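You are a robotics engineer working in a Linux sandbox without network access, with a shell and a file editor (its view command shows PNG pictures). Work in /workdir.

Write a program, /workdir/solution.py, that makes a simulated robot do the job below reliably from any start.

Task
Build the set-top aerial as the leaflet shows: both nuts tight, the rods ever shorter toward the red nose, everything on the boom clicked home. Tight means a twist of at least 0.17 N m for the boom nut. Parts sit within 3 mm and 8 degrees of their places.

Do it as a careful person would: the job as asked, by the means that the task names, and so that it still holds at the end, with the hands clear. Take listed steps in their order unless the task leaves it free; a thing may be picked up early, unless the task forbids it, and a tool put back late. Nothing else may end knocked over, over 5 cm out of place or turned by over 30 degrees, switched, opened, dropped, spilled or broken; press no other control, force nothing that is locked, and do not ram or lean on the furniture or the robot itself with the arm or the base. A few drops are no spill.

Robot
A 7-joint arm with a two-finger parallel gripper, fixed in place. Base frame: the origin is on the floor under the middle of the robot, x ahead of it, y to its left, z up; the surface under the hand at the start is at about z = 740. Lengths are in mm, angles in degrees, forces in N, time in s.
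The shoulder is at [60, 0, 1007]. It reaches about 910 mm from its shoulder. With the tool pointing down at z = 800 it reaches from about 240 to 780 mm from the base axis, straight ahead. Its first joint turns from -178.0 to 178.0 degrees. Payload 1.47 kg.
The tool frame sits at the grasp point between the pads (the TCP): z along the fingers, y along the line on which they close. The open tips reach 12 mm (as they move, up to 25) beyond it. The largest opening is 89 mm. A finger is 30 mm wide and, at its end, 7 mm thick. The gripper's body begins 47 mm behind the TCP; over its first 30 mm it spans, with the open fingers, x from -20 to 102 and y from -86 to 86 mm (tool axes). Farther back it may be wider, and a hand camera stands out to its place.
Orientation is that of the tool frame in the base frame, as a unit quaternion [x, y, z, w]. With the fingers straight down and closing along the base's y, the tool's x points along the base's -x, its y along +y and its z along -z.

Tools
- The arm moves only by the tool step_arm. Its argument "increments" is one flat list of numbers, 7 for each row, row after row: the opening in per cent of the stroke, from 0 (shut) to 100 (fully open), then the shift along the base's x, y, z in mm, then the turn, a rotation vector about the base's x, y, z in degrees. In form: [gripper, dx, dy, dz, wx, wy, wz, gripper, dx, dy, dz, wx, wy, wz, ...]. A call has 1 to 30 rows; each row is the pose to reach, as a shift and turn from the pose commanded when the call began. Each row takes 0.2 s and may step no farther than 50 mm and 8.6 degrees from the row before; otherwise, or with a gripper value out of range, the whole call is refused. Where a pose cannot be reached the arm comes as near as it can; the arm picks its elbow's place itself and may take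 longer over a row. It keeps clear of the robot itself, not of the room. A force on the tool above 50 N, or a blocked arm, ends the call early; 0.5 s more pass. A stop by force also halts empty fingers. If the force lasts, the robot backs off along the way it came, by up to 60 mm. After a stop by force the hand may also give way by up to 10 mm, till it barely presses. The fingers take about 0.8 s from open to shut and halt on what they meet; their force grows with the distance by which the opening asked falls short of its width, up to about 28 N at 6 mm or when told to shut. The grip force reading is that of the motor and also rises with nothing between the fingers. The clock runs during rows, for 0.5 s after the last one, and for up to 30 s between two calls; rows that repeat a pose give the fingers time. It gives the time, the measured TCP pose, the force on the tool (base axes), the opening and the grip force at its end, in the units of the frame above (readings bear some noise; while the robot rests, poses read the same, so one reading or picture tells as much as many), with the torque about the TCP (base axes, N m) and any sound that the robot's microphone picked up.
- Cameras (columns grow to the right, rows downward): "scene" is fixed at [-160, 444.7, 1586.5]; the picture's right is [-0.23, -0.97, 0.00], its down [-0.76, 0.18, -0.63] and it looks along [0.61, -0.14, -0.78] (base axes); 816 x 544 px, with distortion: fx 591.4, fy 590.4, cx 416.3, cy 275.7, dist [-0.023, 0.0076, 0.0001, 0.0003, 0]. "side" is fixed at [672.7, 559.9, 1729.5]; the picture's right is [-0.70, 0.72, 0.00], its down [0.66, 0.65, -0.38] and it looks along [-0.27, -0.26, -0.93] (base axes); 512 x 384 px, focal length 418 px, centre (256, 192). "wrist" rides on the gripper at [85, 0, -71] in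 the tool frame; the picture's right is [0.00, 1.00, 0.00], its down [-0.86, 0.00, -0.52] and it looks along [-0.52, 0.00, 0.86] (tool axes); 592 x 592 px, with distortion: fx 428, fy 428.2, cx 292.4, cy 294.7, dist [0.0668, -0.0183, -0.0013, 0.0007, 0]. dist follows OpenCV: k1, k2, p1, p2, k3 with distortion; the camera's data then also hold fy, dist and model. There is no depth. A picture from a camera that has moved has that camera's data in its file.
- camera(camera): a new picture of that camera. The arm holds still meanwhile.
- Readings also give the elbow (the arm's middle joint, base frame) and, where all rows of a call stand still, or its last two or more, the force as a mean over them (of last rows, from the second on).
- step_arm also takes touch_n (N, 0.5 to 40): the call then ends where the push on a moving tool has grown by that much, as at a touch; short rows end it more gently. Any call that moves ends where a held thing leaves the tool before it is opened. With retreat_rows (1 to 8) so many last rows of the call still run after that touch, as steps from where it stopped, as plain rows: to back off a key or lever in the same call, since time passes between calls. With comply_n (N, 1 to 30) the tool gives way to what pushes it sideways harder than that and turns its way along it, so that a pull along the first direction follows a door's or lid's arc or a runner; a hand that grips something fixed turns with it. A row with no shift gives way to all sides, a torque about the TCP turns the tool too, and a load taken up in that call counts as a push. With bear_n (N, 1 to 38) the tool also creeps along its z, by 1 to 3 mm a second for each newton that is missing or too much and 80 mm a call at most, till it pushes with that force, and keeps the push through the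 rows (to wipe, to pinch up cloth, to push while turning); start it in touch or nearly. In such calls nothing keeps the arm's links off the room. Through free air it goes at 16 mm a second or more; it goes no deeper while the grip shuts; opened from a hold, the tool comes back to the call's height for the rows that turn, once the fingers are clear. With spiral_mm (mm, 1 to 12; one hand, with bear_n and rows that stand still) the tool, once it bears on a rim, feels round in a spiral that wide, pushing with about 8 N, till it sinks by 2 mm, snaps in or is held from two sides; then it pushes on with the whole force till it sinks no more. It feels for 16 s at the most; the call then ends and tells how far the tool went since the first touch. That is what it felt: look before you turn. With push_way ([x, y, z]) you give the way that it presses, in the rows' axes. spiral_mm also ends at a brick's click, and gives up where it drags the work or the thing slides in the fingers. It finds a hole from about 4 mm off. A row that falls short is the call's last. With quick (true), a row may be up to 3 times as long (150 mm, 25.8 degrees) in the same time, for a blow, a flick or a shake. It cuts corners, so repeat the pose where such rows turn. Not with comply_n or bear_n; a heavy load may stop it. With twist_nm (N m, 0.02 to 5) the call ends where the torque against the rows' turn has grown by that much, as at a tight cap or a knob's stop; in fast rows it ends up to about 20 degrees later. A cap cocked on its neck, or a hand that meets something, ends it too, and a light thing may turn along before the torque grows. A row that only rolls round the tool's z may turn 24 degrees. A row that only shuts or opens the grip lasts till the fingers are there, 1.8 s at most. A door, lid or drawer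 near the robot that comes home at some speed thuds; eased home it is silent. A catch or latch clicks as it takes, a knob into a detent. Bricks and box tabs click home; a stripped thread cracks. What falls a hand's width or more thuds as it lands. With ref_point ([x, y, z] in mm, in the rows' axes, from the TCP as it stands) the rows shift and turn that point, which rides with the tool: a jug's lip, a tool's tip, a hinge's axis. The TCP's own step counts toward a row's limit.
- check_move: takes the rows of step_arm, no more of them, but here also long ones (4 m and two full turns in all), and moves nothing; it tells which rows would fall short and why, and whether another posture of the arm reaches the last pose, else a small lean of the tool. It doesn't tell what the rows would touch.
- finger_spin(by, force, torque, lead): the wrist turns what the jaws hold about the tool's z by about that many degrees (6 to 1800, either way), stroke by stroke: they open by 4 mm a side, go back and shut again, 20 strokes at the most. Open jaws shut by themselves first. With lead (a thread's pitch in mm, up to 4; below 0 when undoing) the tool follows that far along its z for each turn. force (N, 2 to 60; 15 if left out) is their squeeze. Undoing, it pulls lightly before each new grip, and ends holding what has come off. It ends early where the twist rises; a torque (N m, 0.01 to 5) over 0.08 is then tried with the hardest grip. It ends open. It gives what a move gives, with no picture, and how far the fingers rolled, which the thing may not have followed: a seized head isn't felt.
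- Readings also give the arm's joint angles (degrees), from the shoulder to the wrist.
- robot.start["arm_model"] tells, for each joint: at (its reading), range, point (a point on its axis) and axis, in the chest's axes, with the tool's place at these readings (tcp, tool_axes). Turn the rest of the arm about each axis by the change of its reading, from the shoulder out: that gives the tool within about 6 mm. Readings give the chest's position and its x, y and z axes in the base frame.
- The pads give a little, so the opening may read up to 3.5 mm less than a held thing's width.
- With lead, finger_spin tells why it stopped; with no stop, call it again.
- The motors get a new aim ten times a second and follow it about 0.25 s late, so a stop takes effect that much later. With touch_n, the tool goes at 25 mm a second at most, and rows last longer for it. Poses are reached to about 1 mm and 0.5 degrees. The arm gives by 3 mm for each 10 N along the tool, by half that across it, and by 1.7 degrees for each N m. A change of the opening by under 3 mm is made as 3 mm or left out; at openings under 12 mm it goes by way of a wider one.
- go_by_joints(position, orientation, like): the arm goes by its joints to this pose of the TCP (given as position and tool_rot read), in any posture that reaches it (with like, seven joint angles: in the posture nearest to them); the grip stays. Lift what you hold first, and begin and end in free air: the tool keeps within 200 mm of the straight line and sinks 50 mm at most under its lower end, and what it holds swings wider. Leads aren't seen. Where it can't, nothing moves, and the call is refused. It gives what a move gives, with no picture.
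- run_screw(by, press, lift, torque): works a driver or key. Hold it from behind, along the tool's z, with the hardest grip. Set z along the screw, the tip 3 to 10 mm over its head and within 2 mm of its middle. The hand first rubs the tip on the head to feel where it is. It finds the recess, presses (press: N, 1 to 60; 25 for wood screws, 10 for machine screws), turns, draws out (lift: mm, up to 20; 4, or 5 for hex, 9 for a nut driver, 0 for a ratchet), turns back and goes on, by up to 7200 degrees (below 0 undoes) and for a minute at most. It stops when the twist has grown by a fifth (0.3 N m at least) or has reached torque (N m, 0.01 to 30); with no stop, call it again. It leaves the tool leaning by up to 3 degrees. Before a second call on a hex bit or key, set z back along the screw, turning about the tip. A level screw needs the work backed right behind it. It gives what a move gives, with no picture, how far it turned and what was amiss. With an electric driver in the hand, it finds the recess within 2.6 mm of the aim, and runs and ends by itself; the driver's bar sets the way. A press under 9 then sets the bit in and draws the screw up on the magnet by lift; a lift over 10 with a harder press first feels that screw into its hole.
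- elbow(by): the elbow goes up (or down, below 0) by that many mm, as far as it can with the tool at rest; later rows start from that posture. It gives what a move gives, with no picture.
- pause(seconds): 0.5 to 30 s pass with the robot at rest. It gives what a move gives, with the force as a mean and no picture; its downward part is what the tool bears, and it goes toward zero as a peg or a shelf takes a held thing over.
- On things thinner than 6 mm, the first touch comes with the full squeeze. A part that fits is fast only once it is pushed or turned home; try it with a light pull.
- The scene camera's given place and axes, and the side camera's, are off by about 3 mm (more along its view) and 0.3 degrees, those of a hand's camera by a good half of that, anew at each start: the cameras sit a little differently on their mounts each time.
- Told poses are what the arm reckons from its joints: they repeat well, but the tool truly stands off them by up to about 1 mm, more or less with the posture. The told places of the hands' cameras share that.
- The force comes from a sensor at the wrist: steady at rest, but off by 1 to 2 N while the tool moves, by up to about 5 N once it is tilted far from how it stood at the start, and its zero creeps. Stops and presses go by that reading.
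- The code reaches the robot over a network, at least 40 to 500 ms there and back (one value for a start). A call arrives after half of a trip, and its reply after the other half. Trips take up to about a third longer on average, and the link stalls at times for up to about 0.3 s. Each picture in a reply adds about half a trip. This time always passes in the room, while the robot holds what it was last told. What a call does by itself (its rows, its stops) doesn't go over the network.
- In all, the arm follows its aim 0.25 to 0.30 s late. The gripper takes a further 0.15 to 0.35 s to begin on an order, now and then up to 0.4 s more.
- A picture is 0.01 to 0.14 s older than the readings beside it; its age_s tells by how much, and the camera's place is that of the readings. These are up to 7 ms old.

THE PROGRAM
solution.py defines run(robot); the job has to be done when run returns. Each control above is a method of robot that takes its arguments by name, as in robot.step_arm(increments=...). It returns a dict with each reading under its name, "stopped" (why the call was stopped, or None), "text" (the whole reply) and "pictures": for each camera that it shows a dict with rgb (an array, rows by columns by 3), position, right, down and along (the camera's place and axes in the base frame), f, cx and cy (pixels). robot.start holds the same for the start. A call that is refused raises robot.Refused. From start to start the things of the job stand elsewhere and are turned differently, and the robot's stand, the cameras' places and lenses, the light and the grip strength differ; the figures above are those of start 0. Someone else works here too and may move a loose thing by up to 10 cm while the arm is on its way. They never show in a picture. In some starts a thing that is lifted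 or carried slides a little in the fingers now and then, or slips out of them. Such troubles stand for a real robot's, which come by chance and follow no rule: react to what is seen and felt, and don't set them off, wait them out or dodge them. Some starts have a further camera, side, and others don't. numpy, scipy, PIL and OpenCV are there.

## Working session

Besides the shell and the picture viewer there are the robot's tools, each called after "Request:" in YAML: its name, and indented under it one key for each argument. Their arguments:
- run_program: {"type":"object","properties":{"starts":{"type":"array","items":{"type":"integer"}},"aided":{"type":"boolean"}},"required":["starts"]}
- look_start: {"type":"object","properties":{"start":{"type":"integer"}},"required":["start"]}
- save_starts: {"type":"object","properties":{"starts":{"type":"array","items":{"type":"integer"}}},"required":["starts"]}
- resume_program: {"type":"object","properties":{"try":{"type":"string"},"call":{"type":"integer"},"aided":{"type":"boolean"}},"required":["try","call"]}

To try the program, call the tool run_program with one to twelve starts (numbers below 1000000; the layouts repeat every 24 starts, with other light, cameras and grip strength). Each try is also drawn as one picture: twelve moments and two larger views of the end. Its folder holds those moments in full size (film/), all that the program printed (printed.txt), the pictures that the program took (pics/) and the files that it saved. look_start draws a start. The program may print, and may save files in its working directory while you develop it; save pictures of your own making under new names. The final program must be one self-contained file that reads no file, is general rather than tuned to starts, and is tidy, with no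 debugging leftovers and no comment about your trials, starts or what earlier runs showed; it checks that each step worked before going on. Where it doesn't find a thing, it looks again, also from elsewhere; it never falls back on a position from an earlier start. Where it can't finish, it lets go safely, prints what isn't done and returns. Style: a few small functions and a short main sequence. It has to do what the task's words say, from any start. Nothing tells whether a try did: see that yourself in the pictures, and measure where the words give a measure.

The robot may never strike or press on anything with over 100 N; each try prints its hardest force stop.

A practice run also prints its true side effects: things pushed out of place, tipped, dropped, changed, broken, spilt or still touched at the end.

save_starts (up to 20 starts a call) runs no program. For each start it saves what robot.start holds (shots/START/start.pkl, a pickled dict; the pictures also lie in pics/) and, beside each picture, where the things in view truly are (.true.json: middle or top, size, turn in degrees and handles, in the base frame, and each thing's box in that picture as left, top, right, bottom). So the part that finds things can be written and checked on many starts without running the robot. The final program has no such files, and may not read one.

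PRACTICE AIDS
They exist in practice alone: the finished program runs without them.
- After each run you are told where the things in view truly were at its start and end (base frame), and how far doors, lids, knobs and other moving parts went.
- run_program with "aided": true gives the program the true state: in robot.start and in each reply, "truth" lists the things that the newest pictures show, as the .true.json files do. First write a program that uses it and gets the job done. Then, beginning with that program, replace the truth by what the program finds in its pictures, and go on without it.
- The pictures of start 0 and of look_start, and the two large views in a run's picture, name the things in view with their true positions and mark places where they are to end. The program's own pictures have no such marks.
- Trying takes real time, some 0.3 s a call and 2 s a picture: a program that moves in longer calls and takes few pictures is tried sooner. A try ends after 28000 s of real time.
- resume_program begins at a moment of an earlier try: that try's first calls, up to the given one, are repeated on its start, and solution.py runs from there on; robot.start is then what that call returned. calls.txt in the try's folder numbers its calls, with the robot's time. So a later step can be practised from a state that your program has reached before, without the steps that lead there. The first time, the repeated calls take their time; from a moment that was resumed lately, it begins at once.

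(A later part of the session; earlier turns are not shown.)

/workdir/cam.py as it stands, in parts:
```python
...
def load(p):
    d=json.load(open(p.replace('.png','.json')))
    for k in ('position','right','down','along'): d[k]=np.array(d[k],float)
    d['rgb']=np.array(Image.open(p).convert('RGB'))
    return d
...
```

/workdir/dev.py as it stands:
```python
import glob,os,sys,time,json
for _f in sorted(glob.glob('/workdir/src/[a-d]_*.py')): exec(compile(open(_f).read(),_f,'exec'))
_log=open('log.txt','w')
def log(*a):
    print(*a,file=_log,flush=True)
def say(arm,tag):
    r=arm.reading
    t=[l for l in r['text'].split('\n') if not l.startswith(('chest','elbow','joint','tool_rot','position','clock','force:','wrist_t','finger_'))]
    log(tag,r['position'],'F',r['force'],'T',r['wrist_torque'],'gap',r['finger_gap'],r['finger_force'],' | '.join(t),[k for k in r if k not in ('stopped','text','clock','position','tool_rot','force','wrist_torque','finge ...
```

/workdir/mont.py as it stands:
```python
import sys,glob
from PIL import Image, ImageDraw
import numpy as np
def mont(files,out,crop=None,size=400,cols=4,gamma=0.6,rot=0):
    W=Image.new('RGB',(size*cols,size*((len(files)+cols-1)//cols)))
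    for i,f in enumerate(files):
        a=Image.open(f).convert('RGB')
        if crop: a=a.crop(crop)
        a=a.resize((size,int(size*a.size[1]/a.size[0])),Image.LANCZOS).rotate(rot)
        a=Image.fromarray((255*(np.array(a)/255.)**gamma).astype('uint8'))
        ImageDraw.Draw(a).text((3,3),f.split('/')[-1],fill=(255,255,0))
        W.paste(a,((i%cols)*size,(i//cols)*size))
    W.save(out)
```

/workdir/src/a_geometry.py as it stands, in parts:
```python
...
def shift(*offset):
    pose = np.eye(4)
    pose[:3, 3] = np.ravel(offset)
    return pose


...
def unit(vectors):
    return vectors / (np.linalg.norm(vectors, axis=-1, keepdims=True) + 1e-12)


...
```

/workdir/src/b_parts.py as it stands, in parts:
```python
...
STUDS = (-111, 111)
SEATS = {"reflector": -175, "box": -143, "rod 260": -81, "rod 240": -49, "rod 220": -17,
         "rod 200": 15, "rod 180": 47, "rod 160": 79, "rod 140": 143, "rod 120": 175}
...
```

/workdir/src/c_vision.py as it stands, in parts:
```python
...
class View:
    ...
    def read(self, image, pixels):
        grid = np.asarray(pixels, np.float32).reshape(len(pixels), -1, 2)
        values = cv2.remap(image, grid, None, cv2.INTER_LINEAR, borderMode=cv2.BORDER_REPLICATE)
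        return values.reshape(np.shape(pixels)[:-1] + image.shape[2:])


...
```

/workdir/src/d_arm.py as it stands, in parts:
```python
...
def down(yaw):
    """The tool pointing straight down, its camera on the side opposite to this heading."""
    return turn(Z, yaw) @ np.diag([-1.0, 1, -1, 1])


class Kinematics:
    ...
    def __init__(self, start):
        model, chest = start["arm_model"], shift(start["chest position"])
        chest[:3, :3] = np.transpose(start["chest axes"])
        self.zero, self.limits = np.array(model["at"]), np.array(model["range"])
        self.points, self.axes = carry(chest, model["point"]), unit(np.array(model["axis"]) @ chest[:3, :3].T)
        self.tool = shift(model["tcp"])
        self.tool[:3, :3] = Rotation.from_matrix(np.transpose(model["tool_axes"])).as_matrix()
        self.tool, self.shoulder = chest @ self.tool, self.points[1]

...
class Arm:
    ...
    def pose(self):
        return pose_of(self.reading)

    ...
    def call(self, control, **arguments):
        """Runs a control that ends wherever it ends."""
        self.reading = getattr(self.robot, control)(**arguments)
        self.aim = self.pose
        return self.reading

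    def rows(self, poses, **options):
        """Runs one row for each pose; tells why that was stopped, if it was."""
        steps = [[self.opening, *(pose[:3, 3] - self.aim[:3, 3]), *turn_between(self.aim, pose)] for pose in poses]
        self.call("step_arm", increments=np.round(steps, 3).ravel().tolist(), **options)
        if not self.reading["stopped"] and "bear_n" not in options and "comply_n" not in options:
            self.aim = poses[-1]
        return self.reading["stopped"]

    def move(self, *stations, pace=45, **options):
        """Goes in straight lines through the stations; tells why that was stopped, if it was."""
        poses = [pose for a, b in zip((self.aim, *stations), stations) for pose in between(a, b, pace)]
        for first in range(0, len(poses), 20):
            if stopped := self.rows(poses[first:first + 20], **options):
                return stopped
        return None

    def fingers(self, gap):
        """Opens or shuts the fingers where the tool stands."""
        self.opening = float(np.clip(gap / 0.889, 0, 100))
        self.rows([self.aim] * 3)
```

```bash
cd /workdir && cut -c1-520 runs/009_start0/log.txt
```

```text
pillar down [260.8, 425.8, 794.8] F [0.3, 0.1, 0.0] T [-0.02, 0.04, 0.01] gap 45.1 0.1  ["joints allow a turn about the tool's z of"]
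pillar grip [260.8, 425.7, 794.7] F [0.1, 0.0, -0.1] T [-0.01, 0.02, 0.01] gap 18.9 27.9 mean force: [0.27, 0.01, -0.14] ['mean force', "joints allow a turn about the tool's z of"]
pillar lift [261.3, 425.8, 834.7] F [0.0, -0.1, 0.0] T [0.01, 0.0, -0.01] gap 18.9 28.0  ["joints allow a turn about the tool's z of"]
pillar above [391.7, 478.6, 882.2] F [-0.3, 0.4, -0.3] T [-0.06, -0.04, 0.01] gap 18.9 27.6  ["joints allow a turn about the tool's z of"]
pillar touch (home 809.0) [391.5, 478.3, 875.7] F [-0.1, -0.4, 0.0] T [0.01, -0.01, 0.0] gap 18.9 28.0 stopped in row 6: the force on the tool changed by as much as was asked; the commanded pose now lies on the row's line, as far along as the tool got ["joints allow a turn about the tool's z of", 'stopped in row 6']
pillar spiral [390.5, 477.5, 808.6] F [0.2, 0.6, 0.3] T [-0.01, 0.0, 0.01] gap 18.5 28.0 mean force: [-0.13, -0.86, 4.21] | the tool went since the first touch: [-0.9, -0.9, 0.1] | stopped in row 5: it sank and bears again, or is held from two sides; the commanded pose is now the measured one ['mean force', "joints allow a turn about the tool's z of", 'the tool went since the first touch', 'stopped in row 5']
pillar touch2 [390.5, 477.6, 808.6] F [-0.7, -0.8, 3.4] T [-0.08, 0.04, 0.0] gap 18.5 28.1  ["joints allow a turn about the tool's z of"]
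pillar open [390.6, 477.1, 805.9] F [0.0, 0.4, -0.1] T [-0.06, -0.01, 0.0] gap 35.7 0.1 mean force: [-0.09, -0.06, 0.69] ['mean force', "joints allow a turn about the tool's z of"]
pillar down [325.1, 403.5, 795.0] F [0.0, -0.1, -0.1] T [0.01, -0.01, -0.01] gap 44.7 0.1  ["joints allow a turn about the tool's z of"]
pillar grip [325.1, 403.5, 795.2] F [0.1, -0.2, -0.1] T [0.01, 0.0, 0.0] gap 18.5 27.3 mean force: [0.02, -0.15, -0.06] ['mean force', "joints allow a turn about the tool's z of"]
pillar lift [324.9, 403.5, 835.4] F [0.0, 0.4, -0.2] T [-0.07, -0.02, 0.0] gap 18.5 28.1  ["joints allow a turn about the tool's z of"]
pillar above [548.5, 321.1, 882.2] F [0.0, -0.1, -0.5] T [0.01, -0.01, 0.0] gap 18.5 27.8  ["joints allow a turn about the tool's z of"]
pillar touch (home 809.0) [549.1, 321.5, 808.7] F [0.2, 0.3, 0.4] T [-0.03, 0.0, 0.0] gap 18.5 27.7 stopped in row 19: the force on the tool changed by as much as was asked; the commanded pose now lies on the row's line, as far along as the tool got ["joints allow a turn about the tool's z of", 'stopped in row 19']
pillar open [549.1, 321.5, 808.7] F [0.0, 0.2, -0.2] T [-0.05, 0.0, 0.0] gap 35.7 0.0 mean force: [0.1, 0.19, -0.07] ['mean force', "joints allow a turn about the tool's z of"]
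boom down [355.5, 274.8, 782.9] F [0.1, 0.1, -0.2] T [-0.02, 0.01, 0.0] gap 44.7 0.1  ["joints allow a turn about the tool's z of"]
boom grip [356.0, 275.0, 783.4] F [-0.9, 0.2, 0.5] T [0.1, 0.13, 0.08] gap 19.9 28.2 mean force: [-0.05, 0.09, 0.04] ['mean force', "joints allow a turn about the tool's z of"]
boom lift [355.2, 275.0, 822.9] F [0.0, 0.1, -1.5] T [-0.01, 0.0, -0.01] gap 19.9 28.0  ["joints allow a turn about the tool's z of"]
boom above [469.8, 399.4, 862.2] F [0.1, 0.2, -1.2] T [-0.04, 0.0, 0.0] gap 19.9 28.1  ["joints allow a turn about the tool's z of"]
boom touch (home 829.0) [469.6, 399.3, 829.5] F [0.0, -0.1, 0.1] T [0.01, -0.03, 0.0] gap 19.9 27.6 stopped in row 19: the force on the tool changed by as much as was asked; the commanded pose now lies on the row's line, as far along as the tool got ["joints allow a turn about the tool's z of", 'stopped in row 19']
boom open [469.6, 399.3, 829.4] F [-0.1, -0.1, -0.1] T [0.01, -0.01, 0.01] gap 39.7 0.0 mean force: [-0.08, -0.09, -0.09] ['mean force', "joints allow a turn about the tool's z of"]
nut down [437.6, 263.9, 777.1] F [-0.1, 0.0, -0.2] T [-0.01, -0.02, 0.0] gap 44.7 0.0  ["joints allow a turn about the tool's z of"]
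nut grip [437.5, 263.9, 777.0] F [-0.1, 0.1, -0.4] T [-0.02, -0.02, 0.0] gap 23.1 27.9 mean force: [-0.14, 0.08, -0.21] ['mean force', "joints allow a turn about the tool's z of"]
nut lift [438.0, 264.2, 817.3] F [-0.2, -0.3, -0.3] T [0.03, -0.04, 0.0] gap 23.1 27.8  ["joints allow a turn about the tool's z of"]
nut touch 860.5 [391.8, 478.9, 858.1] F [0.0, 0.0, -0.5] T [-0.04, -0.01, 0.0] gap 23.1 27.9 stopped in row 6: the force on the tool changed by as much as was asked; the commanded pose now lies on the row's line, as far along as the tool got ["joints allow a turn about the tool's z of", 'stopped in row 6']
spin [391.8, 478.3, 854.7] F [0.1, 0.1, -0.3] T [-0.03, 0.02, 0.0] gap 35.3 0.0 mean force: [0.11, 0.05, -0.31] | fingers rolled: 900.0 | strokes: 6 ['mean force', 'fingers rolled', 'strokes']
spin [391.8, 477.9, 852.2] F [0.2, 0.3, -0.3] T [-0.05, 0.03, 0.0] gap 35.3 0.0 mean force: [0.07, 0.12, -0.42] | fingers rolled: 890.0 | strokes: 6 ['mean force', 'fingers rolled', 'strokes']
spin [392.1, 478.5, 849.7] F [0.2, -0.2, -0.4] T [0.01, 0.04, 0.0] gap 35.3 0.0 mean force: [0.13, 0.05, -0.4] | fingers rolled: 606.0 | strokes: 6 | stopped: the twist at the wrist rose to the torque asked for ['mean force', 'fingers rolled', 'strokes']
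nut open [392.2, 478.4, 849.7] F [0.4, -0.1, -0.4] T [0.0, 0.06, 0.0] gap 45.1 0.1 mean force: [0.31, -0.15, -0.41] ['mean force', "joints allow a turn about the tool's z of"]
nut down [642.0, 365.6, 777.2] F [0.2, -0.1, 0.1] T [-0.01, 0.02, 0.01] gap 45.1 0.1  ["joints allow a turn about the tool's z of"]
nut grip [641.9, 365.5, 777.0] F [0.2, -0.2, 0.1] T [0.01, 0.03, 0.01] gap 24.8 28.2 mean force: [0.2, -0.16, -0.08] ['mean force', "joints allow a turn about the tool's z of"]
nut lift [641.6, 365.9, 816.7] F [0.3, 0.0, -0.8] T [-0.02, 0.04, 0.0] gap 24.8 27.8  ["joints allow a turn about the tool's z of"]
nut touch 860.5 [548.4, 321.5, 858.1] F [0.3, -0.2, -0.3] T [0.0, 0.06, 0.0] gap 24.8 27.8 stopped in row 5: the force on the tool changed by as much as was asked; the commanded pose now lies on the row's line, as far along as the tool got ["joints allow a turn about the tool's z of", 'stopped in row 5']
spin [548.5, 320.4, 855.5] F [0.4, -0.1, 0.0] T [-0.01, 0.06, 0.0] gap 37.6 0.0 mean force: [0.33, 0.12, -0.15] | fingers rolled: 499.0 | strokes: 7 ['mean force', 'fingers rolled', 'strokes']
spin [548.3, 320.5, 853.7] F [0.2, 0.2, -0.1] T [-0.05, 0.03, 0.01] gap 37.6 0.2 mean force: [0.27, 0.21, -0.04] | fingers rolled: 900.0 | strokes: 6 ['mean force', 'fingers rolled', 'strokes']
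spin [549.3, 321.2, 855.6] F [0.2, 0.1, 0.0] T [-0.05, 0.04, 0.01] gap 0.0 22.6 mean force: [0.28, 0.31, 0.06] | fingers rolled: 40.0 | strokes: 1 | stopped: the grip shut on nothing ['mean force', 'fingers rolled', 'strokes']
nut open [549.5, 321.2, 855.8] F [0.4, 0.1, -0.6] T [-0.04, 0.05, 0.0] gap 45.1 0.0 mean force: [0.36, 0.07, -0.29] ['mean force', "joints allow a turn about the tool's z of"]
```

```bash
cd /workdir && tail -5 runs/009_start0/calls.txt | cut -c1-200; ls runs/009_start0/pics | head -50 | tr '\n' ' '; python - <<'EOF'
from mont import mont
import glob
f=sorted(glob.glob('runs/009_start0/pics/*wrist.png'))
print(len(f))
mont([f[i] for i in (1,2,3,4,10,11,14,15,16,17,19,23)],'v/m1.png',crop=(146,180,446,480),size=400,cols=4)
EOF
cat > solution.py <<'EOF'
exec(open('/workdir/dev.py').read())
U=unit(np.array([1.,-1,0])); FOOT=np.array([470,399.5,748.])
def run(robot):
    robot.start['arm_model']=__import__('pickle').load(open('/workdir/shots/0/start.pkl','rb'))['arm_model']
    arm=Arm(robot)
    def at(p,yaw): return shift(p)@down(yaw)
    def over(p,yaw,h=910):
        a=arm.aim.copy(); a[2,3]=max(a[2,3],h)
        arm.move(a,at([p[0],p[1],h],yaw))
    def pick(p,yaw,gap,tag):
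        arm.opening=gap/.889
        over(p,yaw); arm.move(at(p+Z*40,yaw)); robot.camera(camera='wrist')
        arm.move(at(p,yaw),pace=10,touch_n=5); say(arm,tag+' down'); arm.fingers(0); say(arm,tag+' grip')
        arm.move(at(p+Z*40,yaw),pace=15); say(arm,tag+' lift')
    def put(p,yaw,depth,tag):
        over(p,yaw,p[2]+depth+60); arm.move(at(p+Z*(depth+4),yaw),pace=15); robot.camera(camera='wrist'); say(arm,tag+' above')
        arm.move(at(p-Z*3,yaw),pace=2,touch_n=3); say(arm,f'{tag} touch (home {p[2]:.1f})')
        robot.camera(camera='wrist')
        a=arm.aim.copy()
        for k in range(1,12):
            arm.rows([shift(0,0,-k*1.3)@a]*2); say(arm,f'{tag} push {k}')
            if arm.reading['force'][2]>27: break
        arm.rows([shift(0,0,arm.pose[2,3]-arm.aim[2,3])@arm.aim]*2); say(arm,'relax')
        robot.camera(camera='wrist')
    def release(gap,tag):
        arm.fingers(gap); say(arm,tag+' open'); arm.move(shift(0,0,60)@arm.aim); robot.camera(camera='wrist')
    arm.opening=50
    q=FOOT+U*111+Z*(68+4+25)
    over(q,-135); arm.move(at(q,-135),pace=10,touch_n=4); say(arm,'down')
    arm.call('finger_spin',by=900,force=15,torque=.25,lead=.1); say(arm,'spin')
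    arm.call('finger_spin',by=90,force=15,torque=.25,lead=.1); say(arm,'spin again')
    log(json.dumps(arm.reading['truth'])[:1500])
    release(45,'nut')
    for name,p,yaw in (('reflector',[506,499,748+33+25],-135-90),('rod 260',[647,209,748+15.5+25],-135),('rod 240',[306,549,748+15.5+25],-135),('rod 220',[701,155,748+15.5+25],-135)):
        pick(np.array(p),yaw,30,name)
        put(FOOT+U*SEATS[name]+Z*(68-10.7+p[2]-748),-135,11,name); release(27,name)
EOF
```

```text
82 417.0 s finger_spin
83 417.1 s camera
84 418.9 s step_arm
85 419.9 s step_arm
86 420.0 s camera
000_scene.json 000_scene.png 000_side.json 000_side.png 000_wrist.json 000_wrist.png 005_wrist.json 005_wrist.png 012_wrist.json 012_wrist.png 018_wrist.json 018_wrist.png 021_wrist.json 021_wrist.png 025_wrist.json 025_wrist.png 032_wrist.json 032_wrist.png 036_wrist.json 036_wrist.png 040_wrist.json 040_wrist.png 044_wrist.json 044_wrist.png 051_wrist.json 051_wrist.png 054_wrist.json 054_wrist.png 057_wrist.json 057_wrist.png 061_wrist.json 061_wrist.png 069_wrist.json 069_wrist.png 071_wrist.json 071_wrist.png 074_wrist.json 074_wrist.png 077_wrist.json 077_wrist.png 080_wrist.json 080_wrist.png 083_wrist.json 083_wrist.png 086_wrist.json 086_wrist.png 093_wrist.json 093_wrist.png 095_wrist.json 095_wrist.png 27
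```

Request:
resume_program:
  try: "runs/009_start0"
  call: 86
  aided: true

```text
start 0: the program ran to its end; ended at 629 s after 115 calls; force stops 0; side effects: none; picture: runs/010_start0/film.png
truly, at the start (base frame, mm): aerial boom middle [358.0, 274.0, 763.0], turned -45.0 degrees; boom pillar middle [261.0, 426.0, 768.0], turned 43.0 degrees; boom pillar middle [325.0, 404.0, 768.0], turned 44.0 degrees; boom nut middle [642.0, 366.0, 754.0], turned -160.0 degrees; boom nut middle [438.0, 264.0, 754.0], turned -132.0 degrees; aerial rod middle [647.0, 209.0, 760.0], turned -45.0 degrees; aerial rod middle [306.0, 549.0, 760.0], turned -45.0 degrees; aerial rod middle [701.0, 155.0, 760.0], turned -45.0 degrees; aerial rod middle [252.0, 603.0, 760.0], turned -45.0 degrees; aerial rod middle [594.0, 242.0, 757.0], turned -57.0 degrees; aerial rod middle [226.0, 630.0, 760.0], turned -45.0 degrees; aerial rod middle [279.0, 576.0, 760.0], turned -45.0 degrees; aerial rod middle [674.0, 182.0, 760.0], turned -45.0 degrees; twin-rod reflector middle [506.0, 499.0, 779.0], turned 45.0 degrees; terminal box middle [307.0, 493.0, 760.0], turned -138.0 degrees; terminal box lid middle [433.0, 317.0, 755.0], turned -45.0 degrees
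truly, at the end (base frame, mm): aerial boom middle [472.0, 399.0, 809.0], turned -45.0 degrees; boom pillar middle [392.0, 479.0, 782.0], turned 43.0 degrees; boom pillar middle [549.0, 321.0, 782.0], turned 45.0 degrees; boom nut middle [549.0, 321.0, 822.0], turned -13.0 degrees; boom nut middle [392.0, 479.0, 822.0], turned 1.0 degrees; aerial rod middle [413.0, 457.0, 819.0], turned -47.0 degrees; aerial rod middle [307.0, 550.0, 760.0], turned -45.0 degrees; aerial rod middle [458.0, 412.0, 818.0], turned -45.0 degrees; aerial rod middle [253.0, 604.0, 760.0], turned -45.0 degrees; aerial rod middle [594.0, 242.0, 757.0], turned -56.0 degrees; aerial rod middle [226.0, 630.0, 760.0], turned -45.0 degrees; aerial rod middle [280.0, 577.0, 760.0], turned -45.0 degrees; aerial rod middle [674.0, 182.0, 760.0], turned -45.0 degrees; twin-rod reflector middle [346.0, 524.0, 837.0], turned 135.0 degrees; terminal box middle [308.0, 494.0, 760.0], turned -138.0 degrees; terminal box lid middle [433.0, 317.0, 755.0], turned -45.0 degrees
```

View /workdir/v/m1.png

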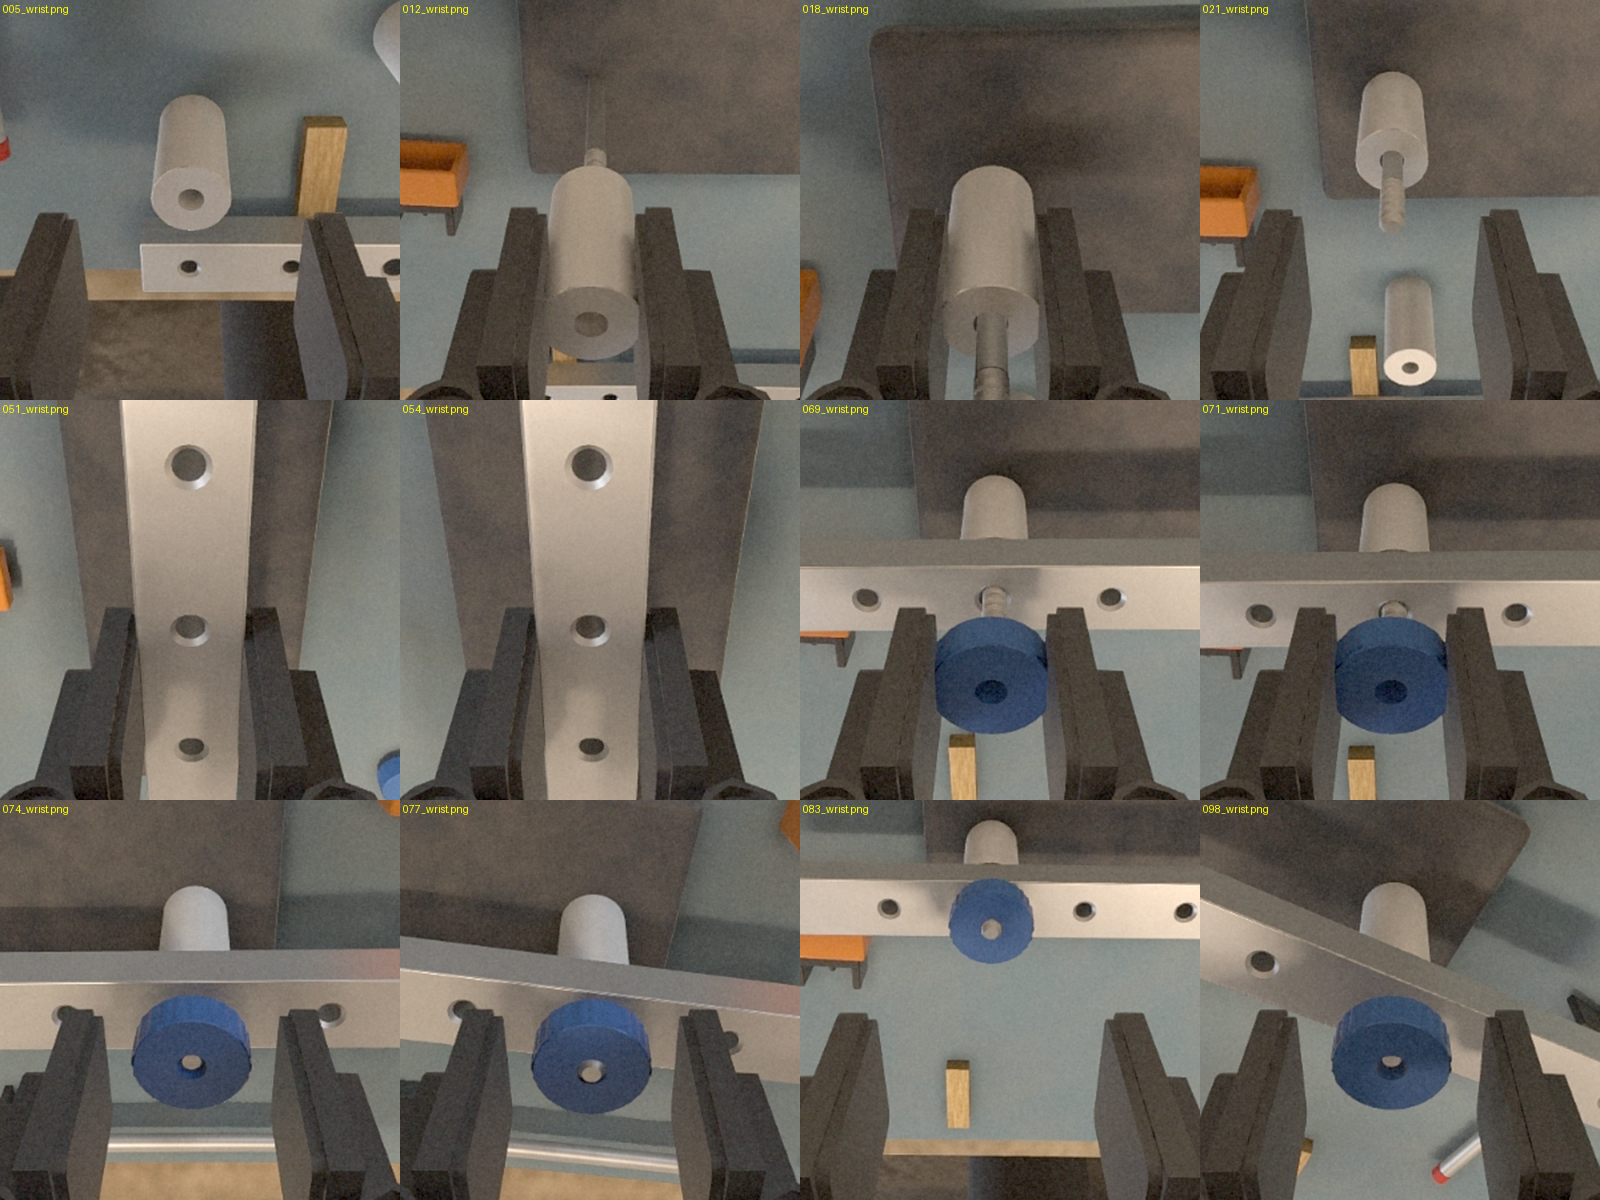

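```bash
cd /workdir && sed -e "s/\[\"joints.*//; s/\['mean force.*//; s/T \[[^]]*\]//; s/stopped in row \([0-9]*\): the force on the tool changed.*/TOUCH \1/" runs/010_start0/log.txt | cut -c1-900
```

```text
down [548.7, 321.3, 844.5] F [0.4, 0.3, -0.3]  gap 45.1 0.2  
spin [548.8, 320.7, 843.8] F [0.3, -0.1, -0.3]  gap 37.2 0.0 mean force: [0.28, -0.1, -0.26] | fingers rolled: 900.0 | strokes: 6 
spin again [548.9, 321.2, 844.1] F [0.3, -0.1, -0.5]  gap 37.2 0.0 mean force: [0.22, -0.15, -0.35] | fingers rolled: 10.0 | strokes: 2 | stopped: the twist at the wrist rose to the torque asked for 
[{"name": "aerial boom", "centre": [471.0, 398.0, 809.0], "size": [384.0, 21.0, 14.0], "yaw": -45.0, "tilt": 0, "foot_top_z": [802.0, 816.0]}, {"name": "boom pillar", "centre": [392.0, 478.0, 782.0], "size": [18.0, 18.0, 40.0], "yaw": 43.0, "tilt": 0, "foot_top_z": [762.0, 802.0]}, {"name": "boom pillar", "centre": [549.0, 321.0, 782.0], "size": [18.0, 18.0, 40.0], "yaw": 45.0, "tilt": 0, "foot_top_z": [762.0, 802.0]}, {"name": "boom nut", "centre": [549.0, 321.0, 822.0], "size": [23.0, 23.0, 13.0], "yaw": -13.0, "tilt": 0, "foot_top_z": [816.0, 829.0]}, {"name": "boom nut", "centre": [392.0, 478.0, 822.0], "size": [23.0, 23.0, 13.0], "yaw": 1.0, "tilt": 0, "foot_top_z": [816.0, 829.0]}, {"name": "aerial rod", "centre": [647.0, 209.0, 760.0], "size": [18.0, 260.0, 25.0], "yaw": -45.0, "tilt": 0, "foot_top_z": [748.0, 773.0]}, {"name": "aerial rod", "centre": [306.0, 549.0, 760.0], "size"
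nut open [548.9, 321.2, 844.1] F [0.4, -0.3, -0.4]  gap 45.1 0.1 mean force: [0.25, -0.19, -0.38] 
reflector down [505.6, 499.0, 805.9] F [0.5, 0.0, -0.3]  gap 30.4 0.1  
reflector grip [505.5, 498.9, 805.5] F [0.5, 0.0, -0.3]  gap 6.3 27.5 mean force: [0.46, 0.03, -0.22] 
reflector lift [505.8, 499.1, 845.7] F [0.4, 0.1, -0.7]  gap 6.3 27.4  
reflector above [346.1, 523.2, 877.9] F [0.5, -0.1, -0.7]  gap 6.3 26.7  
reflector touch (home 863.3) [345.9, 522.8, 863.8] F [0.2, 0.0, 0.1]  gap 6.3 28.0 TOUCH 10
reflector push 1 [345.8, 522.8, 863.8] F [0.1, -0.5, 2.0]  gap 6.3 27.3  
reflector push 2 [345.8, 522.8, 863.7] F [-0.2, -1.0, 3.7]  gap 6.3 26.8  
reflector push 3 [345.8, 522.9, 863.7] F [-0.9, -2.5, 6.9]  gap 6.3 26.9  
reflector push 4 [345.8, 523.0, 863.6] F [-1.3, -3.3, 8.4]  gap 6.3 27.4  
reflector push 5 [345.8, 523.1, 863.6] F [-1.6, -3.9, 10.0]  gap 6.3 27.7  
reflector push 6 [345.8, 523.1, 863.6] F [-2.1, -4.7, 11.6]  gap 6.3 27.8  
reflector push 7 [345.8, 523.2, 863.5] F [-2.8, -6.1, 14.4]  gap 6.3 27.3  
reflector push 8 [345.8, 523.4, 863.4] F [-3.3, -6.8, 16.1]  gap 6.3 27.3  
reflector push 9 [345.8, 523.6, 863.3] F [-3.3, -7.2, 17.4]  gap 6.3 27.1  
reflector push 10 [345.7, 523.2, 862.4] F [-4.9, -10.0, 18.2]  gap 6.3 27.0 heard: snap 
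reflector push 11 [345.7, 523.3, 862.4] F [-5.2, -10.4, 20.8]  gap 6.3 27.3  
relax [345.7, 523.2, 862.4] F [-0.2, -0.6, 0.3]  gap 6.3 27.6  
reflector open [345.8, 523.4, 862.4] F [0.4, -0.1, -0.2]  gap 26.9 0.1 mean force: [0.33, -0.3, -0.3] 
rod 260 down [647.2, 209.0, 788.7] F [0.4, 0.2, -0.2]  gap 30.0 0.0  
rod 260 grip [647.2, 209.0, 788.5] F [0.3, 0.1, -0.2]  gap 18.1 27.4 mean force: [0.38, 0.19, -0.1] 
rod 260 lift [647.1, 209.4, 828.0] F [0.3, 0.2, -0.6]  gap 18.1 28.5  
rod 260 above [413.3, 456.7, 860.4] F [0.3, 0.0, -0.3]  gap 18.1 27.5  
rod 260 touch (home 845.8) [412.8, 457.3, 846.7] F [0.3, 0.2, 0.3]  gap 18.1 27.6 TOUCH 10
rod 260 push 1 [412.8, 457.4, 846.6] F [0.1, 0.0, 2.2]  gap 18.1 28.2  
rod 260 push 2 [412.8, 457.5, 846.6] F [-1.0, -1.3, 5.7]  gap 18.1 28.3  
rod 260 push 3 [412.8, 457.5, 846.5] F [-1.4, -2.2, 7.4]  gap 18.1 28.1  
rod 260 push 4 [412.8, 457.5, 846.5] F [-2.1, -3.1, 9.0]  gap 18.1 27.5  
rod 260 push 5 [412.8, 457.5, 846.5] F [-2.5, -3.6, 10.6]  gap 18.1 27.9  
rod 260 push 6 [412.8, 457.6, 846.4] F [-3.6, -5.2, 13.8]  gap 18.1 28.1  
rod 260 push 7 [412.8, 457.6, 846.4] F [-4.2, -5.9, 15.5]  gap 18.1 28.2  
rod 260 push 8 [412.8, 457.7, 846.3] F [-4.8, -6.7, 17.1]  gap 18.1 28.1  
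rod 260 push 9 [412.8, 457.3, 845.8] F [-5.5, -8.2, 19.1]  gap 18.1 27.7 heard: snap 
rod 260 push 10 [412.9, 457.3, 845.7] F [-6.1, -8.8, 20.5]  gap 18.1 28.4  
rod 260 push 11 [412.9, 457.4, 845.7] F [-6.5, -9.4, 22.2]  gap 18.1 27.2  
relax [412.9, 457.4, 845.8] F [0.3, 0.0, 0.6]  gap 18.1 27.6  
rod 260 open [413.1, 457.1, 846.0] F [1.6, -1.7, 0.5]  gap 26.9 0.0 mean force: [1.15, -1.46, 0.95] | heard: pop 
rod 240 down [305.5, 551.9, 834.8] F [-0.8, 0.0, 0.7]  gap 30.0 0.2 TOUCH 2
rod 240 grip [305.9, 551.7, 834.8] F [0.3, 0.3, -0.7]  gap 0.0 22.8 mean force: [0.15, 0.28, -0.37] 
rod 240 lift [305.4, 551.1, 833.0] F [-0.9, 2.5, 4.1]  gap 0.0 22.3  
rod 240 above [436.3, 434.2, 861.2] F [0.2, 0.3, 0.0]  gap 0.0 22.6  
rod 240 touch (home 845.8) [436.0, 434.3, 842.4] F [0.4, -0.1, -0.2]  gap 0.0 22.5  
rod 240 push 1 [436.1, 434.2, 841.6] F [0.4, 0.3, 0.0]  gap 0.0 22.6  
rod 240 push 2 [436.0, 434.1, 840.4] F [0.3, 0.0, -0.1]  gap 0.0 22.7  
rod 240 push 3 [436.2, 434.2, 840.0] F [0.6, 1.2, 2.9]  gap 0.0 22.6  
rod 240 push 4 [436.2, 434.2, 840.0] F [0.0, 0.6, 4.4]  gap 0.0 22.5  
rod 240 push 5 [436.2, 434.2, 840.0] F [-0.4, -0.2, 6.0]  gap 0.0 23.0  
rod 240 push 6 [436.2, 434.2, 840.0] F [-1.2, -0.9, 7.7]  gap 0.0 22.0  
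rod 240 push 7 [436.2, 434.2, 840.0] F [-2.3, -2.5, 11.1]  gap 0.0 22.0  
rod 240 push 8 [436.2, 434.3, 840.0] F [-3.0, -3.3, 12.7]  gap 0.0 22.0  
rod 240 push 9 [436.2, 434.3, 840.0] F [-3.4, -3.9, 14.4]  gap 0.0 21.6  
rod 240 push 10 [436.2, 434.3, 840.0] F [-4.6, -5.3, 17.8]  gap 0.0 22.0  
rod 240 push 11 [436.2, 434.3, 840.0] F [-3.8, -5.7, 19.0]  gap 0.0 21.9  
relax [435.5, 433.7, 840.0] F [0.6, 0.2, 2.5]  gap 0.0 22.6  
rod 240 open [437.1, 432.2, 840.9] F [1.2, -2.1, 3.9]  gap 26.5 0.1 mean force: [0.74, -1.23, 3.56] 
rod 220 down [700.9, 154.9, 787.8] F [0.3, -0.3, 0.0]  gap 30.0 0.1  
rod 220 grip [700.9, 154.8, 787.7] F [0.4, -0.1, -0.1]  gap 18.1 27.5 mean force: [0.29, -0.12, -0.03] 
rod 220 lift [701.4, 154.3, 828.1] F [0.3, -0.1, -0.3]  gap 18.1 27.7  
rod 220 above [458.3, 411.6, 860.9] F [0.5, 0.2, -0.4]  gap 18.1 28.3  
rod 220 touch (home 845.8) [458.3, 411.9, 846.1] F [0.3, 0.1, 0.0]  gap 18.1 27.8 TOUCH 10
rod 220 push 1 [458.4, 411.9, 846.1] F [-0.1, -0.3, 1.8]  gap 18.1 28.3  
rod 220 push 2 [458.4, 411.9, 846.0] F [-0.7, -1.0, 3.7]  gap 18.1 27.8  
rod 220 push 3 [458.4, 411.9, 846.0] F [-1.9, -2.4, 7.1]  gap 18.1 28.5  
rod 220 push 4 [458.3, 411.8, 845.9] F [-1.6, -1.3, 8.2]  gap 18.1 27.5  
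rod 220 push 5 [458.4, 411.9, 845.9] F [-3.1, -3.7, 10.3]  gap 18.1 28.3  
rod 220 push 6 [458.4, 411.9, 845.9] F [-4.3, -4.9, 13.7]  gap 18.1 27.5  
rod 220 push 7 [458.4, 411.9, 845.8] F [-4.0, -3.9, 14.7]  gap 18.1 27.8  
rod 220 push 8 [458.4, 411.9, 845.8] F [-4.8, -4.7, 16.3]  gap 18.1 27.5  
rod 220 push 9 [458.4, 411.9, 845.7] F [-5.2, -5.2, 17.8]  gap 18.1 27.7  
rod 220 push 10 [458.1, 411.8, 844.8] F [-5.8, -5.5, 18.3]  gap 18.1 28.0 heard: snap 
rod 220 push 11 [458.1, 411.9, 844.8] F [-6.3, -6.7, 21.1]  gap 18.1 28.1  
relax [458.1, 411.8, 844.8] F [1.8, 2.6, -0.4]  gap 18.1 27.7  
rod 220 open [458.4, 411.3, 844.3] F [0.3, 0.1, -0.4]  gap 26.9 0.1 mean force: [0.81, 0.98, -0.32] 
```

```bash
cd /workdir && cat > solution.py <<'EOF'
exec(open('/workdir/dev.py').read())
U=unit(np.array([1.,-1,0])); FOOT=np.array([470,399.5,748.])
def run(robot):
    robot.start['arm_model']=__import__('pickle').load(open('/workdir/shots/0/start.pkl','rb'))['arm_model']
    arm=Arm(robot)
    def at(p,yaw): return shift(p)@down(yaw)
    def over(p,yaw,h=910):
        a=arm.aim.copy(); a[2,3]=max(a[2,3],h)
        arm.move(a,at([p[0],p[1],h],yaw))
    def pick(p,yaw,gap,tag):
        arm.opening=gap/.889
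        over(p,yaw); arm.move(at(p+Z*40,yaw))
        arm.move(at(p,yaw),pace=10,touch_n=5); say(arm,tag+' down'); arm.fingers(0); say(arm,tag+' grip')
        arm.move(at(p+Z*40,yaw),pace=15); say(arm,tag+' lift')
    def put(p,yaw,depth,tag,mode):
        over(p,yaw,p[2]+depth+60); arm.move(at(p+Z*(depth+4),yaw),pace=15); robot.camera(camera='wrist'); say(arm,tag+' above')
        arm.move(at(p-Z*3,yaw),pace=2,touch_n=3); say(arm,f'{tag} touch (home {p[2]:.1f})')
        a=arm.aim.copy()
        if mode==0:
            for k in range(8):
                f=np.array(arm.reading['force'])
                arm.rows([shift(f[0]*.2,f[1]*.2,-3)@arm.aim]*2); say(arm,f'{tag} push {k} {(arm.aim-a)[:3,3].round(1)}')
                if arm.reading['force'][2]>27 or 'heard' in arm.reading: break
            arm.move(arm.pose,pace=4); say(arm,'relax')
        elif mode==1:
            arm.rows([a]*10,bear_n=24); say(arm,'bear')
            arm.rows([arm.aim]*2); say(arm,'still')
            arm.move(shift(0,0,2)@arm.aim); say(arm,'up2')
        else:
            arm.rows([a]*10,bear_n=24,spiral_mm=2); say(arm,'bear spiral')
            arm.rows([arm.aim]*2); say(arm,'still')
        robot.camera(camera='wrist')
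    def release(gap,tag):
        arm.fingers(gap); say(arm,tag+' open'); arm.move(shift(0,0,60)@arm.aim); robot.camera(camera='wrist'); say(arm,'up')
    arm.opening=50
    q=FOOT+U*111+Z*(68+4+25)
    over(q,-135); arm.move(at(q,-135),pace=10,touch_n=4); say(arm,'down')
    arm.call('finger_spin',by=1200,force=15,torque=.2,lead=.1); say(arm,'spin')
    for t in (.25,.3,.4,.5,.7):
        arm.call('finger_spin',by=180,force=15,torque=t,lead=.1); say(arm,f'spin {t}')
    release(45,'nut')
    for name,p,yaw,mode in (('rod 260',[647,209,748+16.5+25],-135,0),('rod 240',[306,549,748+16.5+25],-135,1),('rod 220',[701,155,748+16.5+25],-135,2),('rod 200',[252,603,748+16.5+25],-135,0)):
        pick(np.array(p),yaw,30,name)
        put(FOOT+U*SEATS[name]+Z*(68-10.7+p[2]-748),-135,11,name,mode)
        if name=='rod 200':
            for k in range(12):
                arm.rows([shift(0,0,1)@arm.aim]*2); say(arm,'pull')
                if 'heard' in arm.reading: break
        release(21.5,name)
EOF
cat > lg.sh <<'EOF'
sed -e "s/\[\"joints.*//; s/\['mean force.*//; s/mean force: \[[^]]*\]//; s/stopped in row \([0-9]*\): the force on the tool changed.*/TOUCH \1/" $1/log.txt | cut -c1-${2:-260}
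EOF
```

```text
(no output)
```

Request:
resume_program:
  try: "runs/009_start0"
  call: 86
  aided: true

```text
start 0: the program ran to its end; ended at 682 s after 88 calls; force stops 0; side effects: none; picture: runs/011_start0/film.png
truly, at the start (base frame, mm): aerial boom middle [358.0, 274.0, 763.0], turned -45.0 degrees; boom pillar middle [261.0, 426.0, 768.0], turned 43.0 degrees; boom pillar middle [325.0, 404.0, 768.0], turned 44.0 degrees; boom nut middle [642.0, 366.0, 754.0], turned -160.0 degrees; boom nut middle [438.0, 264.0, 754.0], turned -132.0 degrees; aerial rod middle [647.0, 209.0, 760.0], turned -45.0 degrees; aerial rod middle [306.0, 549.0, 760.0], turned -45.0 degrees; aerial rod middle [701.0, 155.0, 760.0], turned -45.0 degrees; aerial rod middle [252.0, 603.0, 760.0], turned -45.0 degrees; aerial rod middle [594.0, 242.0, 757.0], turned -57.0 degrees; aerial rod middle [226.0, 630.0, 760.0], turned -45.0 degrees; aerial rod middle [279.0, 576.0, 760.0], turned -45.0 degrees; aerial rod middle [674.0, 182.0, 760.0], turned -45.0 degrees; twin-rod reflector middle [506.0, 499.0, 779.0], turned 45.0 degrees; terminal box middle [307.0, 493.0, 760.0], turned -138.0 degrees; terminal box lid middle [433.0, 317.0, 755.0], turned -45.0 degrees
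truly, at the end (base frame, mm): aerial boom middle [471.0, 398.0, 809.0], turned -45.0 degrees; boom pillar middle [392.0, 478.0, 782.0], turned 43.0 degrees; boom pillar middle [549.0, 320.0, 782.0], turned 45.0 degrees; boom nut middle [548.0, 321.0, 822.0], turned -39.0 degrees; boom nut middle [392.0, 478.0, 822.0], turned 1.0 degrees; aerial rod middle [413.0, 457.0, 818.0], turned -45.0 degrees; aerial rod middle [306.0, 550.0, 760.0], turned -45.0 degrees; aerial rod middle [458.0, 411.0, 819.0], turned -46.0 degrees; aerial rod middle [481.0, 389.0, 819.0], turned -45.0 degrees; aerial rod middle [594.0, 242.0, 757.0], turned -56.0 degrees; aerial rod middle [226.0, 630.0, 760.0], turned -45.0 degrees; aerial rod middle [280.0, 576.0, 760.0], turned -45.0 degrees; aerial rod middle [674.0, 182.0, 760.0], turned -45.0 degrees; twin-rod reflector middle [506.0, 499.0, 779.0], turned 45.0 degrees; terminal box middle [307.0, 493.0, 760.0], turned -138.0 degrees; terminal box lid middle [433.0, 317.0, 755.0], turned -45.0 degrees
```

```bash
cd /workdir && sh lg.sh runs/011_start0 | grep -v "lift\|above\| down"
```

```text
down [548.6, 321.5, 844.6] F [0.3, 0.4, -0.4] T [-0.08, 0.05, 0.01] gap 45.1 0.1  
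spin [548.7, 320.7, 842.6] F [0.6, 0.3, -0.3] T [-0.05, 0.08, 0.01] gap 36.3 0.0  | fingers rolled: 870.0 | strokes: 7 | stopped: the twist at the wrist rose to the torque asked for 
spin 0.25 [548.8, 320.8, 842.5] F [0.5, 0.3, -0.2] T [-0.06, 0.07, 0.01] gap 35.3 0.1  | fingers rolled: 1.0 | strokes: 2 | stopped: the twist at the wrist rose to the torque asked for 
spin 0.3 [548.9, 321.0, 842.4] F [0.4, 0.0, -0.5] T [-0.02, 0.06, 0.01] gap 35.3 0.0  | fingers rolled: 1.0 | strokes: 2 | stopped: the twist at the wrist rose to the torque asked for 
spin 0.4 [548.9, 321.2, 842.1] F [0.3, 0.3, -0.5] T [-0.06, 0.03, 0.0] gap 35.3 0.2  | fingers rolled: 1.0 | strokes: 2 | stopped: the twist at the wrist rose to the torque asked for 
spin 0.5 [548.9, 321.3, 841.5] F [0.5, -0.1, -0.1] T [0.01, 0.06, 0.01] gap 35.3 0.0  | fingers rolled: 1.0 | strokes: 2 | stopped: the twist at the wrist rose to the torque asked for 
spin 0.7 [548.6, 321.0, 841.1] F [0.4, 0.1, -0.4] T [-0.04, 0.05, 0.0] gap 35.3 0.0  | fingers rolled: 180.0 | strokes: 3 
nut open [548.6, 320.9, 841.1] F [0.4, 0.0, -0.4] T [-0.02, 0.05, 0.0] gap 45.1 0.0  
up [548.6, 320.8, 901.5] F [0.1, 0.1, -0.5] T [-0.04, 0.02, 0.01] gap 45.1 0.1  
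rod 260 grip [647.1, 209.0, 790.1] F [0.0, 0.0, -0.2] T [-0.02, 0.01, 0.01] gap 18.1 28.1  
rod 260 touch (home 846.8) [412.8, 456.9, 848.2] F [0.2, 0.4, 0.2] T [-0.05, 0.02, 0.0] gap 18.1 28.1 TOUCH 10
rod 260 push 0 [ 0.   0.1 -3. ] [413.0, 457.2, 848.2] F [-0.5, -0.7, 4.5] T [-0.13, 0.08, 0.0] gap 18.1 28.6  
rod 260 push 1 [-0.1 -0.1 -6. ] [413.0, 457.1, 848.1] F [-1.7, -1.7, 8.7] T [-0.16, 0.12, 0.0] gap 18.1 27.9  
rod 260 push 2 [-0.4 -0.4 -9. ] [413.0, 457.2, 848.0] F [-3.2, -3.9, 13.8] T [-0.22, 0.18, 0.0] gap 18.1 28.1  
rod 260 push 3 [ -1.   -1.2 -12. ] [412.7, 457.0, 847.0] F [-2.7, -3.5, 16.5] T [-0.25, 0.2, -0.01] gap 18.1 27.8 heard: snap 
relax [412.7, 457.0, 847.0] F [0.7, 1.1, 0.6] T [-0.27, 0.11, -0.03] gap 18.1 27.9  
rod 260 open [412.7, 457.0, 847.1] F [0.6, 0.0, -0.2] T [-0.01, 0.08, 0.0] gap 20.8 0.1  
up [412.6, 457.0, 906.1] F [0.6, 0.3, -0.4] T [-0.07, 0.09, 0.0] gap 20.8 0.1  
rod 240 grip [306.5, 548.5, 797.8] F [0.1, 0.0, -0.5] T [-0.02, 0.02, 0.0] gap 0.0 23.3  
rod 240 touch (home 846.8) [435.9, 434.2, 843.0] F [0.6, 0.2, -0.2] T [-0.04, 0.09, 0.01] gap 0.0 22.9  
bear [436.1, 434.5, 839.8] F [-7.5, -9.6, 23.7] T [-0.37, 0.34, -0.01] gap 0.0 22.1  
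still [436.2, 434.6, 839.8] F [-7.8, -9.7, 23.7] T [-0.36, 0.31, -0.02] gap 0.0 21.9  
up2 [436.2, 434.6, 839.9] F [-6.5, -8.4, 20.5] T [-0.32, 0.3, 0.01] gap 0.0 22.3  
rod 240 open [437.8, 434.7, 841.0] F [1.3, -1.2, 3.0] T [-0.04, 0.06, 0.01] gap 21.2 0.0  
up [435.5, 434.3, 887.2] F [0.6, 0.1, -0.6] T [-0.04, 0.1, 0.01] gap 22.1 0.0  
rod 220 grip [700.7, 154.9, 789.7] F [0.3, 0.1, -0.4] T [-0.06, 0.05, 0.01] gap 18.1 27.4  
rod 220 touch (home 846.8) [458.2, 411.7, 848.1] F [0.3, 0.1, 0.1] T [-0.03, 0.06, 0.0] gap 18.1 28.1 TOUCH 10
bear spiral [458.3, 411.9, 847.9] F [-4.3, -1.8, 8.2] T [-0.11, 0.2, 0.04] gap 18.1 28.2  | the tool went since the first touch: [0.1, 0.2, -0.1] 
still [458.3, 411.9, 847.9] F [-4.2, -1.7, 8.0] T [-0.13, 0.21, 0.03] gap 18.1 27.7  
rod 220 open [458.3, 411.7, 848.1] F [0.3, 0.4, -0.6] T [-0.08, 0.03, 0.0] gap 20.8 0.1  
up [459.6, 410.2, 902.9] F [0.1, 0.0, -0.2] T [-0.03, 0.02, 0.0] gap 20.8 0.0  
rod 200 grip [253.5, 602.2, 789.9] F [-0.2, 0.5, 0.2] T [-0.06, 0.01, 0.01] gap 18.1 28.0  
rod 200 touch (home 846.8) [480.9, 388.8, 848.3] F [0.2, 0.2, 0.3] T [-0.04, 0.05, 0.01] gap 18.1 27.8 TOUCH 9
rod 200 push 0 [ 0.  0. -3.] [480.9, 388.9, 848.2] F [-1.6, -1.5, 5.2] T [-0.11, 0.1, 0.0] gap 18.1 27.5  
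rod 200 push 1 [-0.3 -0.3 -6. ] [480.9, 388.8, 848.1] F [-2.6, -1.9, 9.4] T [-0.13, 0.15, 0.01] gap 18.1 27.8  
rod 200 push 2 [-0.8 -0.6 -9. ] [480.9, 388.8, 848.1] F [-4.6, -3.9, 14.4] T [-0.15, 0.21, 0.01] gap 18.1 28.1  
rod 200 push 3 [ -1.7  -1.4 -12. ] [480.4, 388.8, 847.0] F [-4.3, -3.3, 16.4] T [-0.26, 0.21, 0.0] gap 18.1 28.3 heard: snap 
relax [480.4, 388.9, 847.0] F [1.4, 2.4, -0.5] T [-0.13, 0.06, 0.0] gap 18.1 28.1  
pull [480.4, 388.8, 847.0] F [2.5, 3.4, -2.2] T [-0.13, 0.07, -0.01] gap 18.1 27.3  
pull [480.4, 388.8, 847.0] F [2.9, 3.9, -3.8] T [-0.08, 0.03, 0.0] gap 18.1 27.8  
pull [480.4, 388.8, 847.0] F [3.8, 4.7, -5.4] T [-0.08, 0.02, 0.01] gap 18.1 28.0  
pull [480.3, 388.7, 847.0] F [4.1, 5.0, -6.9] T [-0.01, -0.04, -0.01] gap 18.1 28.0  
pull [480.4, 388.8, 847.0] F [4.0, 4.1, -8.0] T [-0.01, -0.04, 0.01] gap 18.1 28.4  
pull [480.3, 388.7, 847.0] F [4.4, 4.5, -9.5] T [0.02, -0.06, 0.02] gap 18.1 28.4  
pull [480.2, 388.5, 847.1] F [4.6, 4.7, -10.7] T [0.08, -0.12, 0.01] gap 18.1 28.1  
pull [479.8, 388.2, 847.2] F [4.9, 4.8, -12.3] T [0.15, -0.19, -0.02] gap 18.1 28.2  
pull [480.6, 388.3, 855.6] F [0.6, 0.2, -0.4] T [-0.04, 0.07, 0.01] gap 18.1 27.9 heard: pop 
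rod 200 open [480.4, 388.5, 855.6] F [0.3, 0.2, -0.2] T [-0.04, 0.04, 0.01] gap 20.8 0.0  
up [480.0, 388.6, 915.2] F [0.3, 0.4, -0.6] T [-0.08, 0.05, 0.01] gap 20.8 0.0  
```

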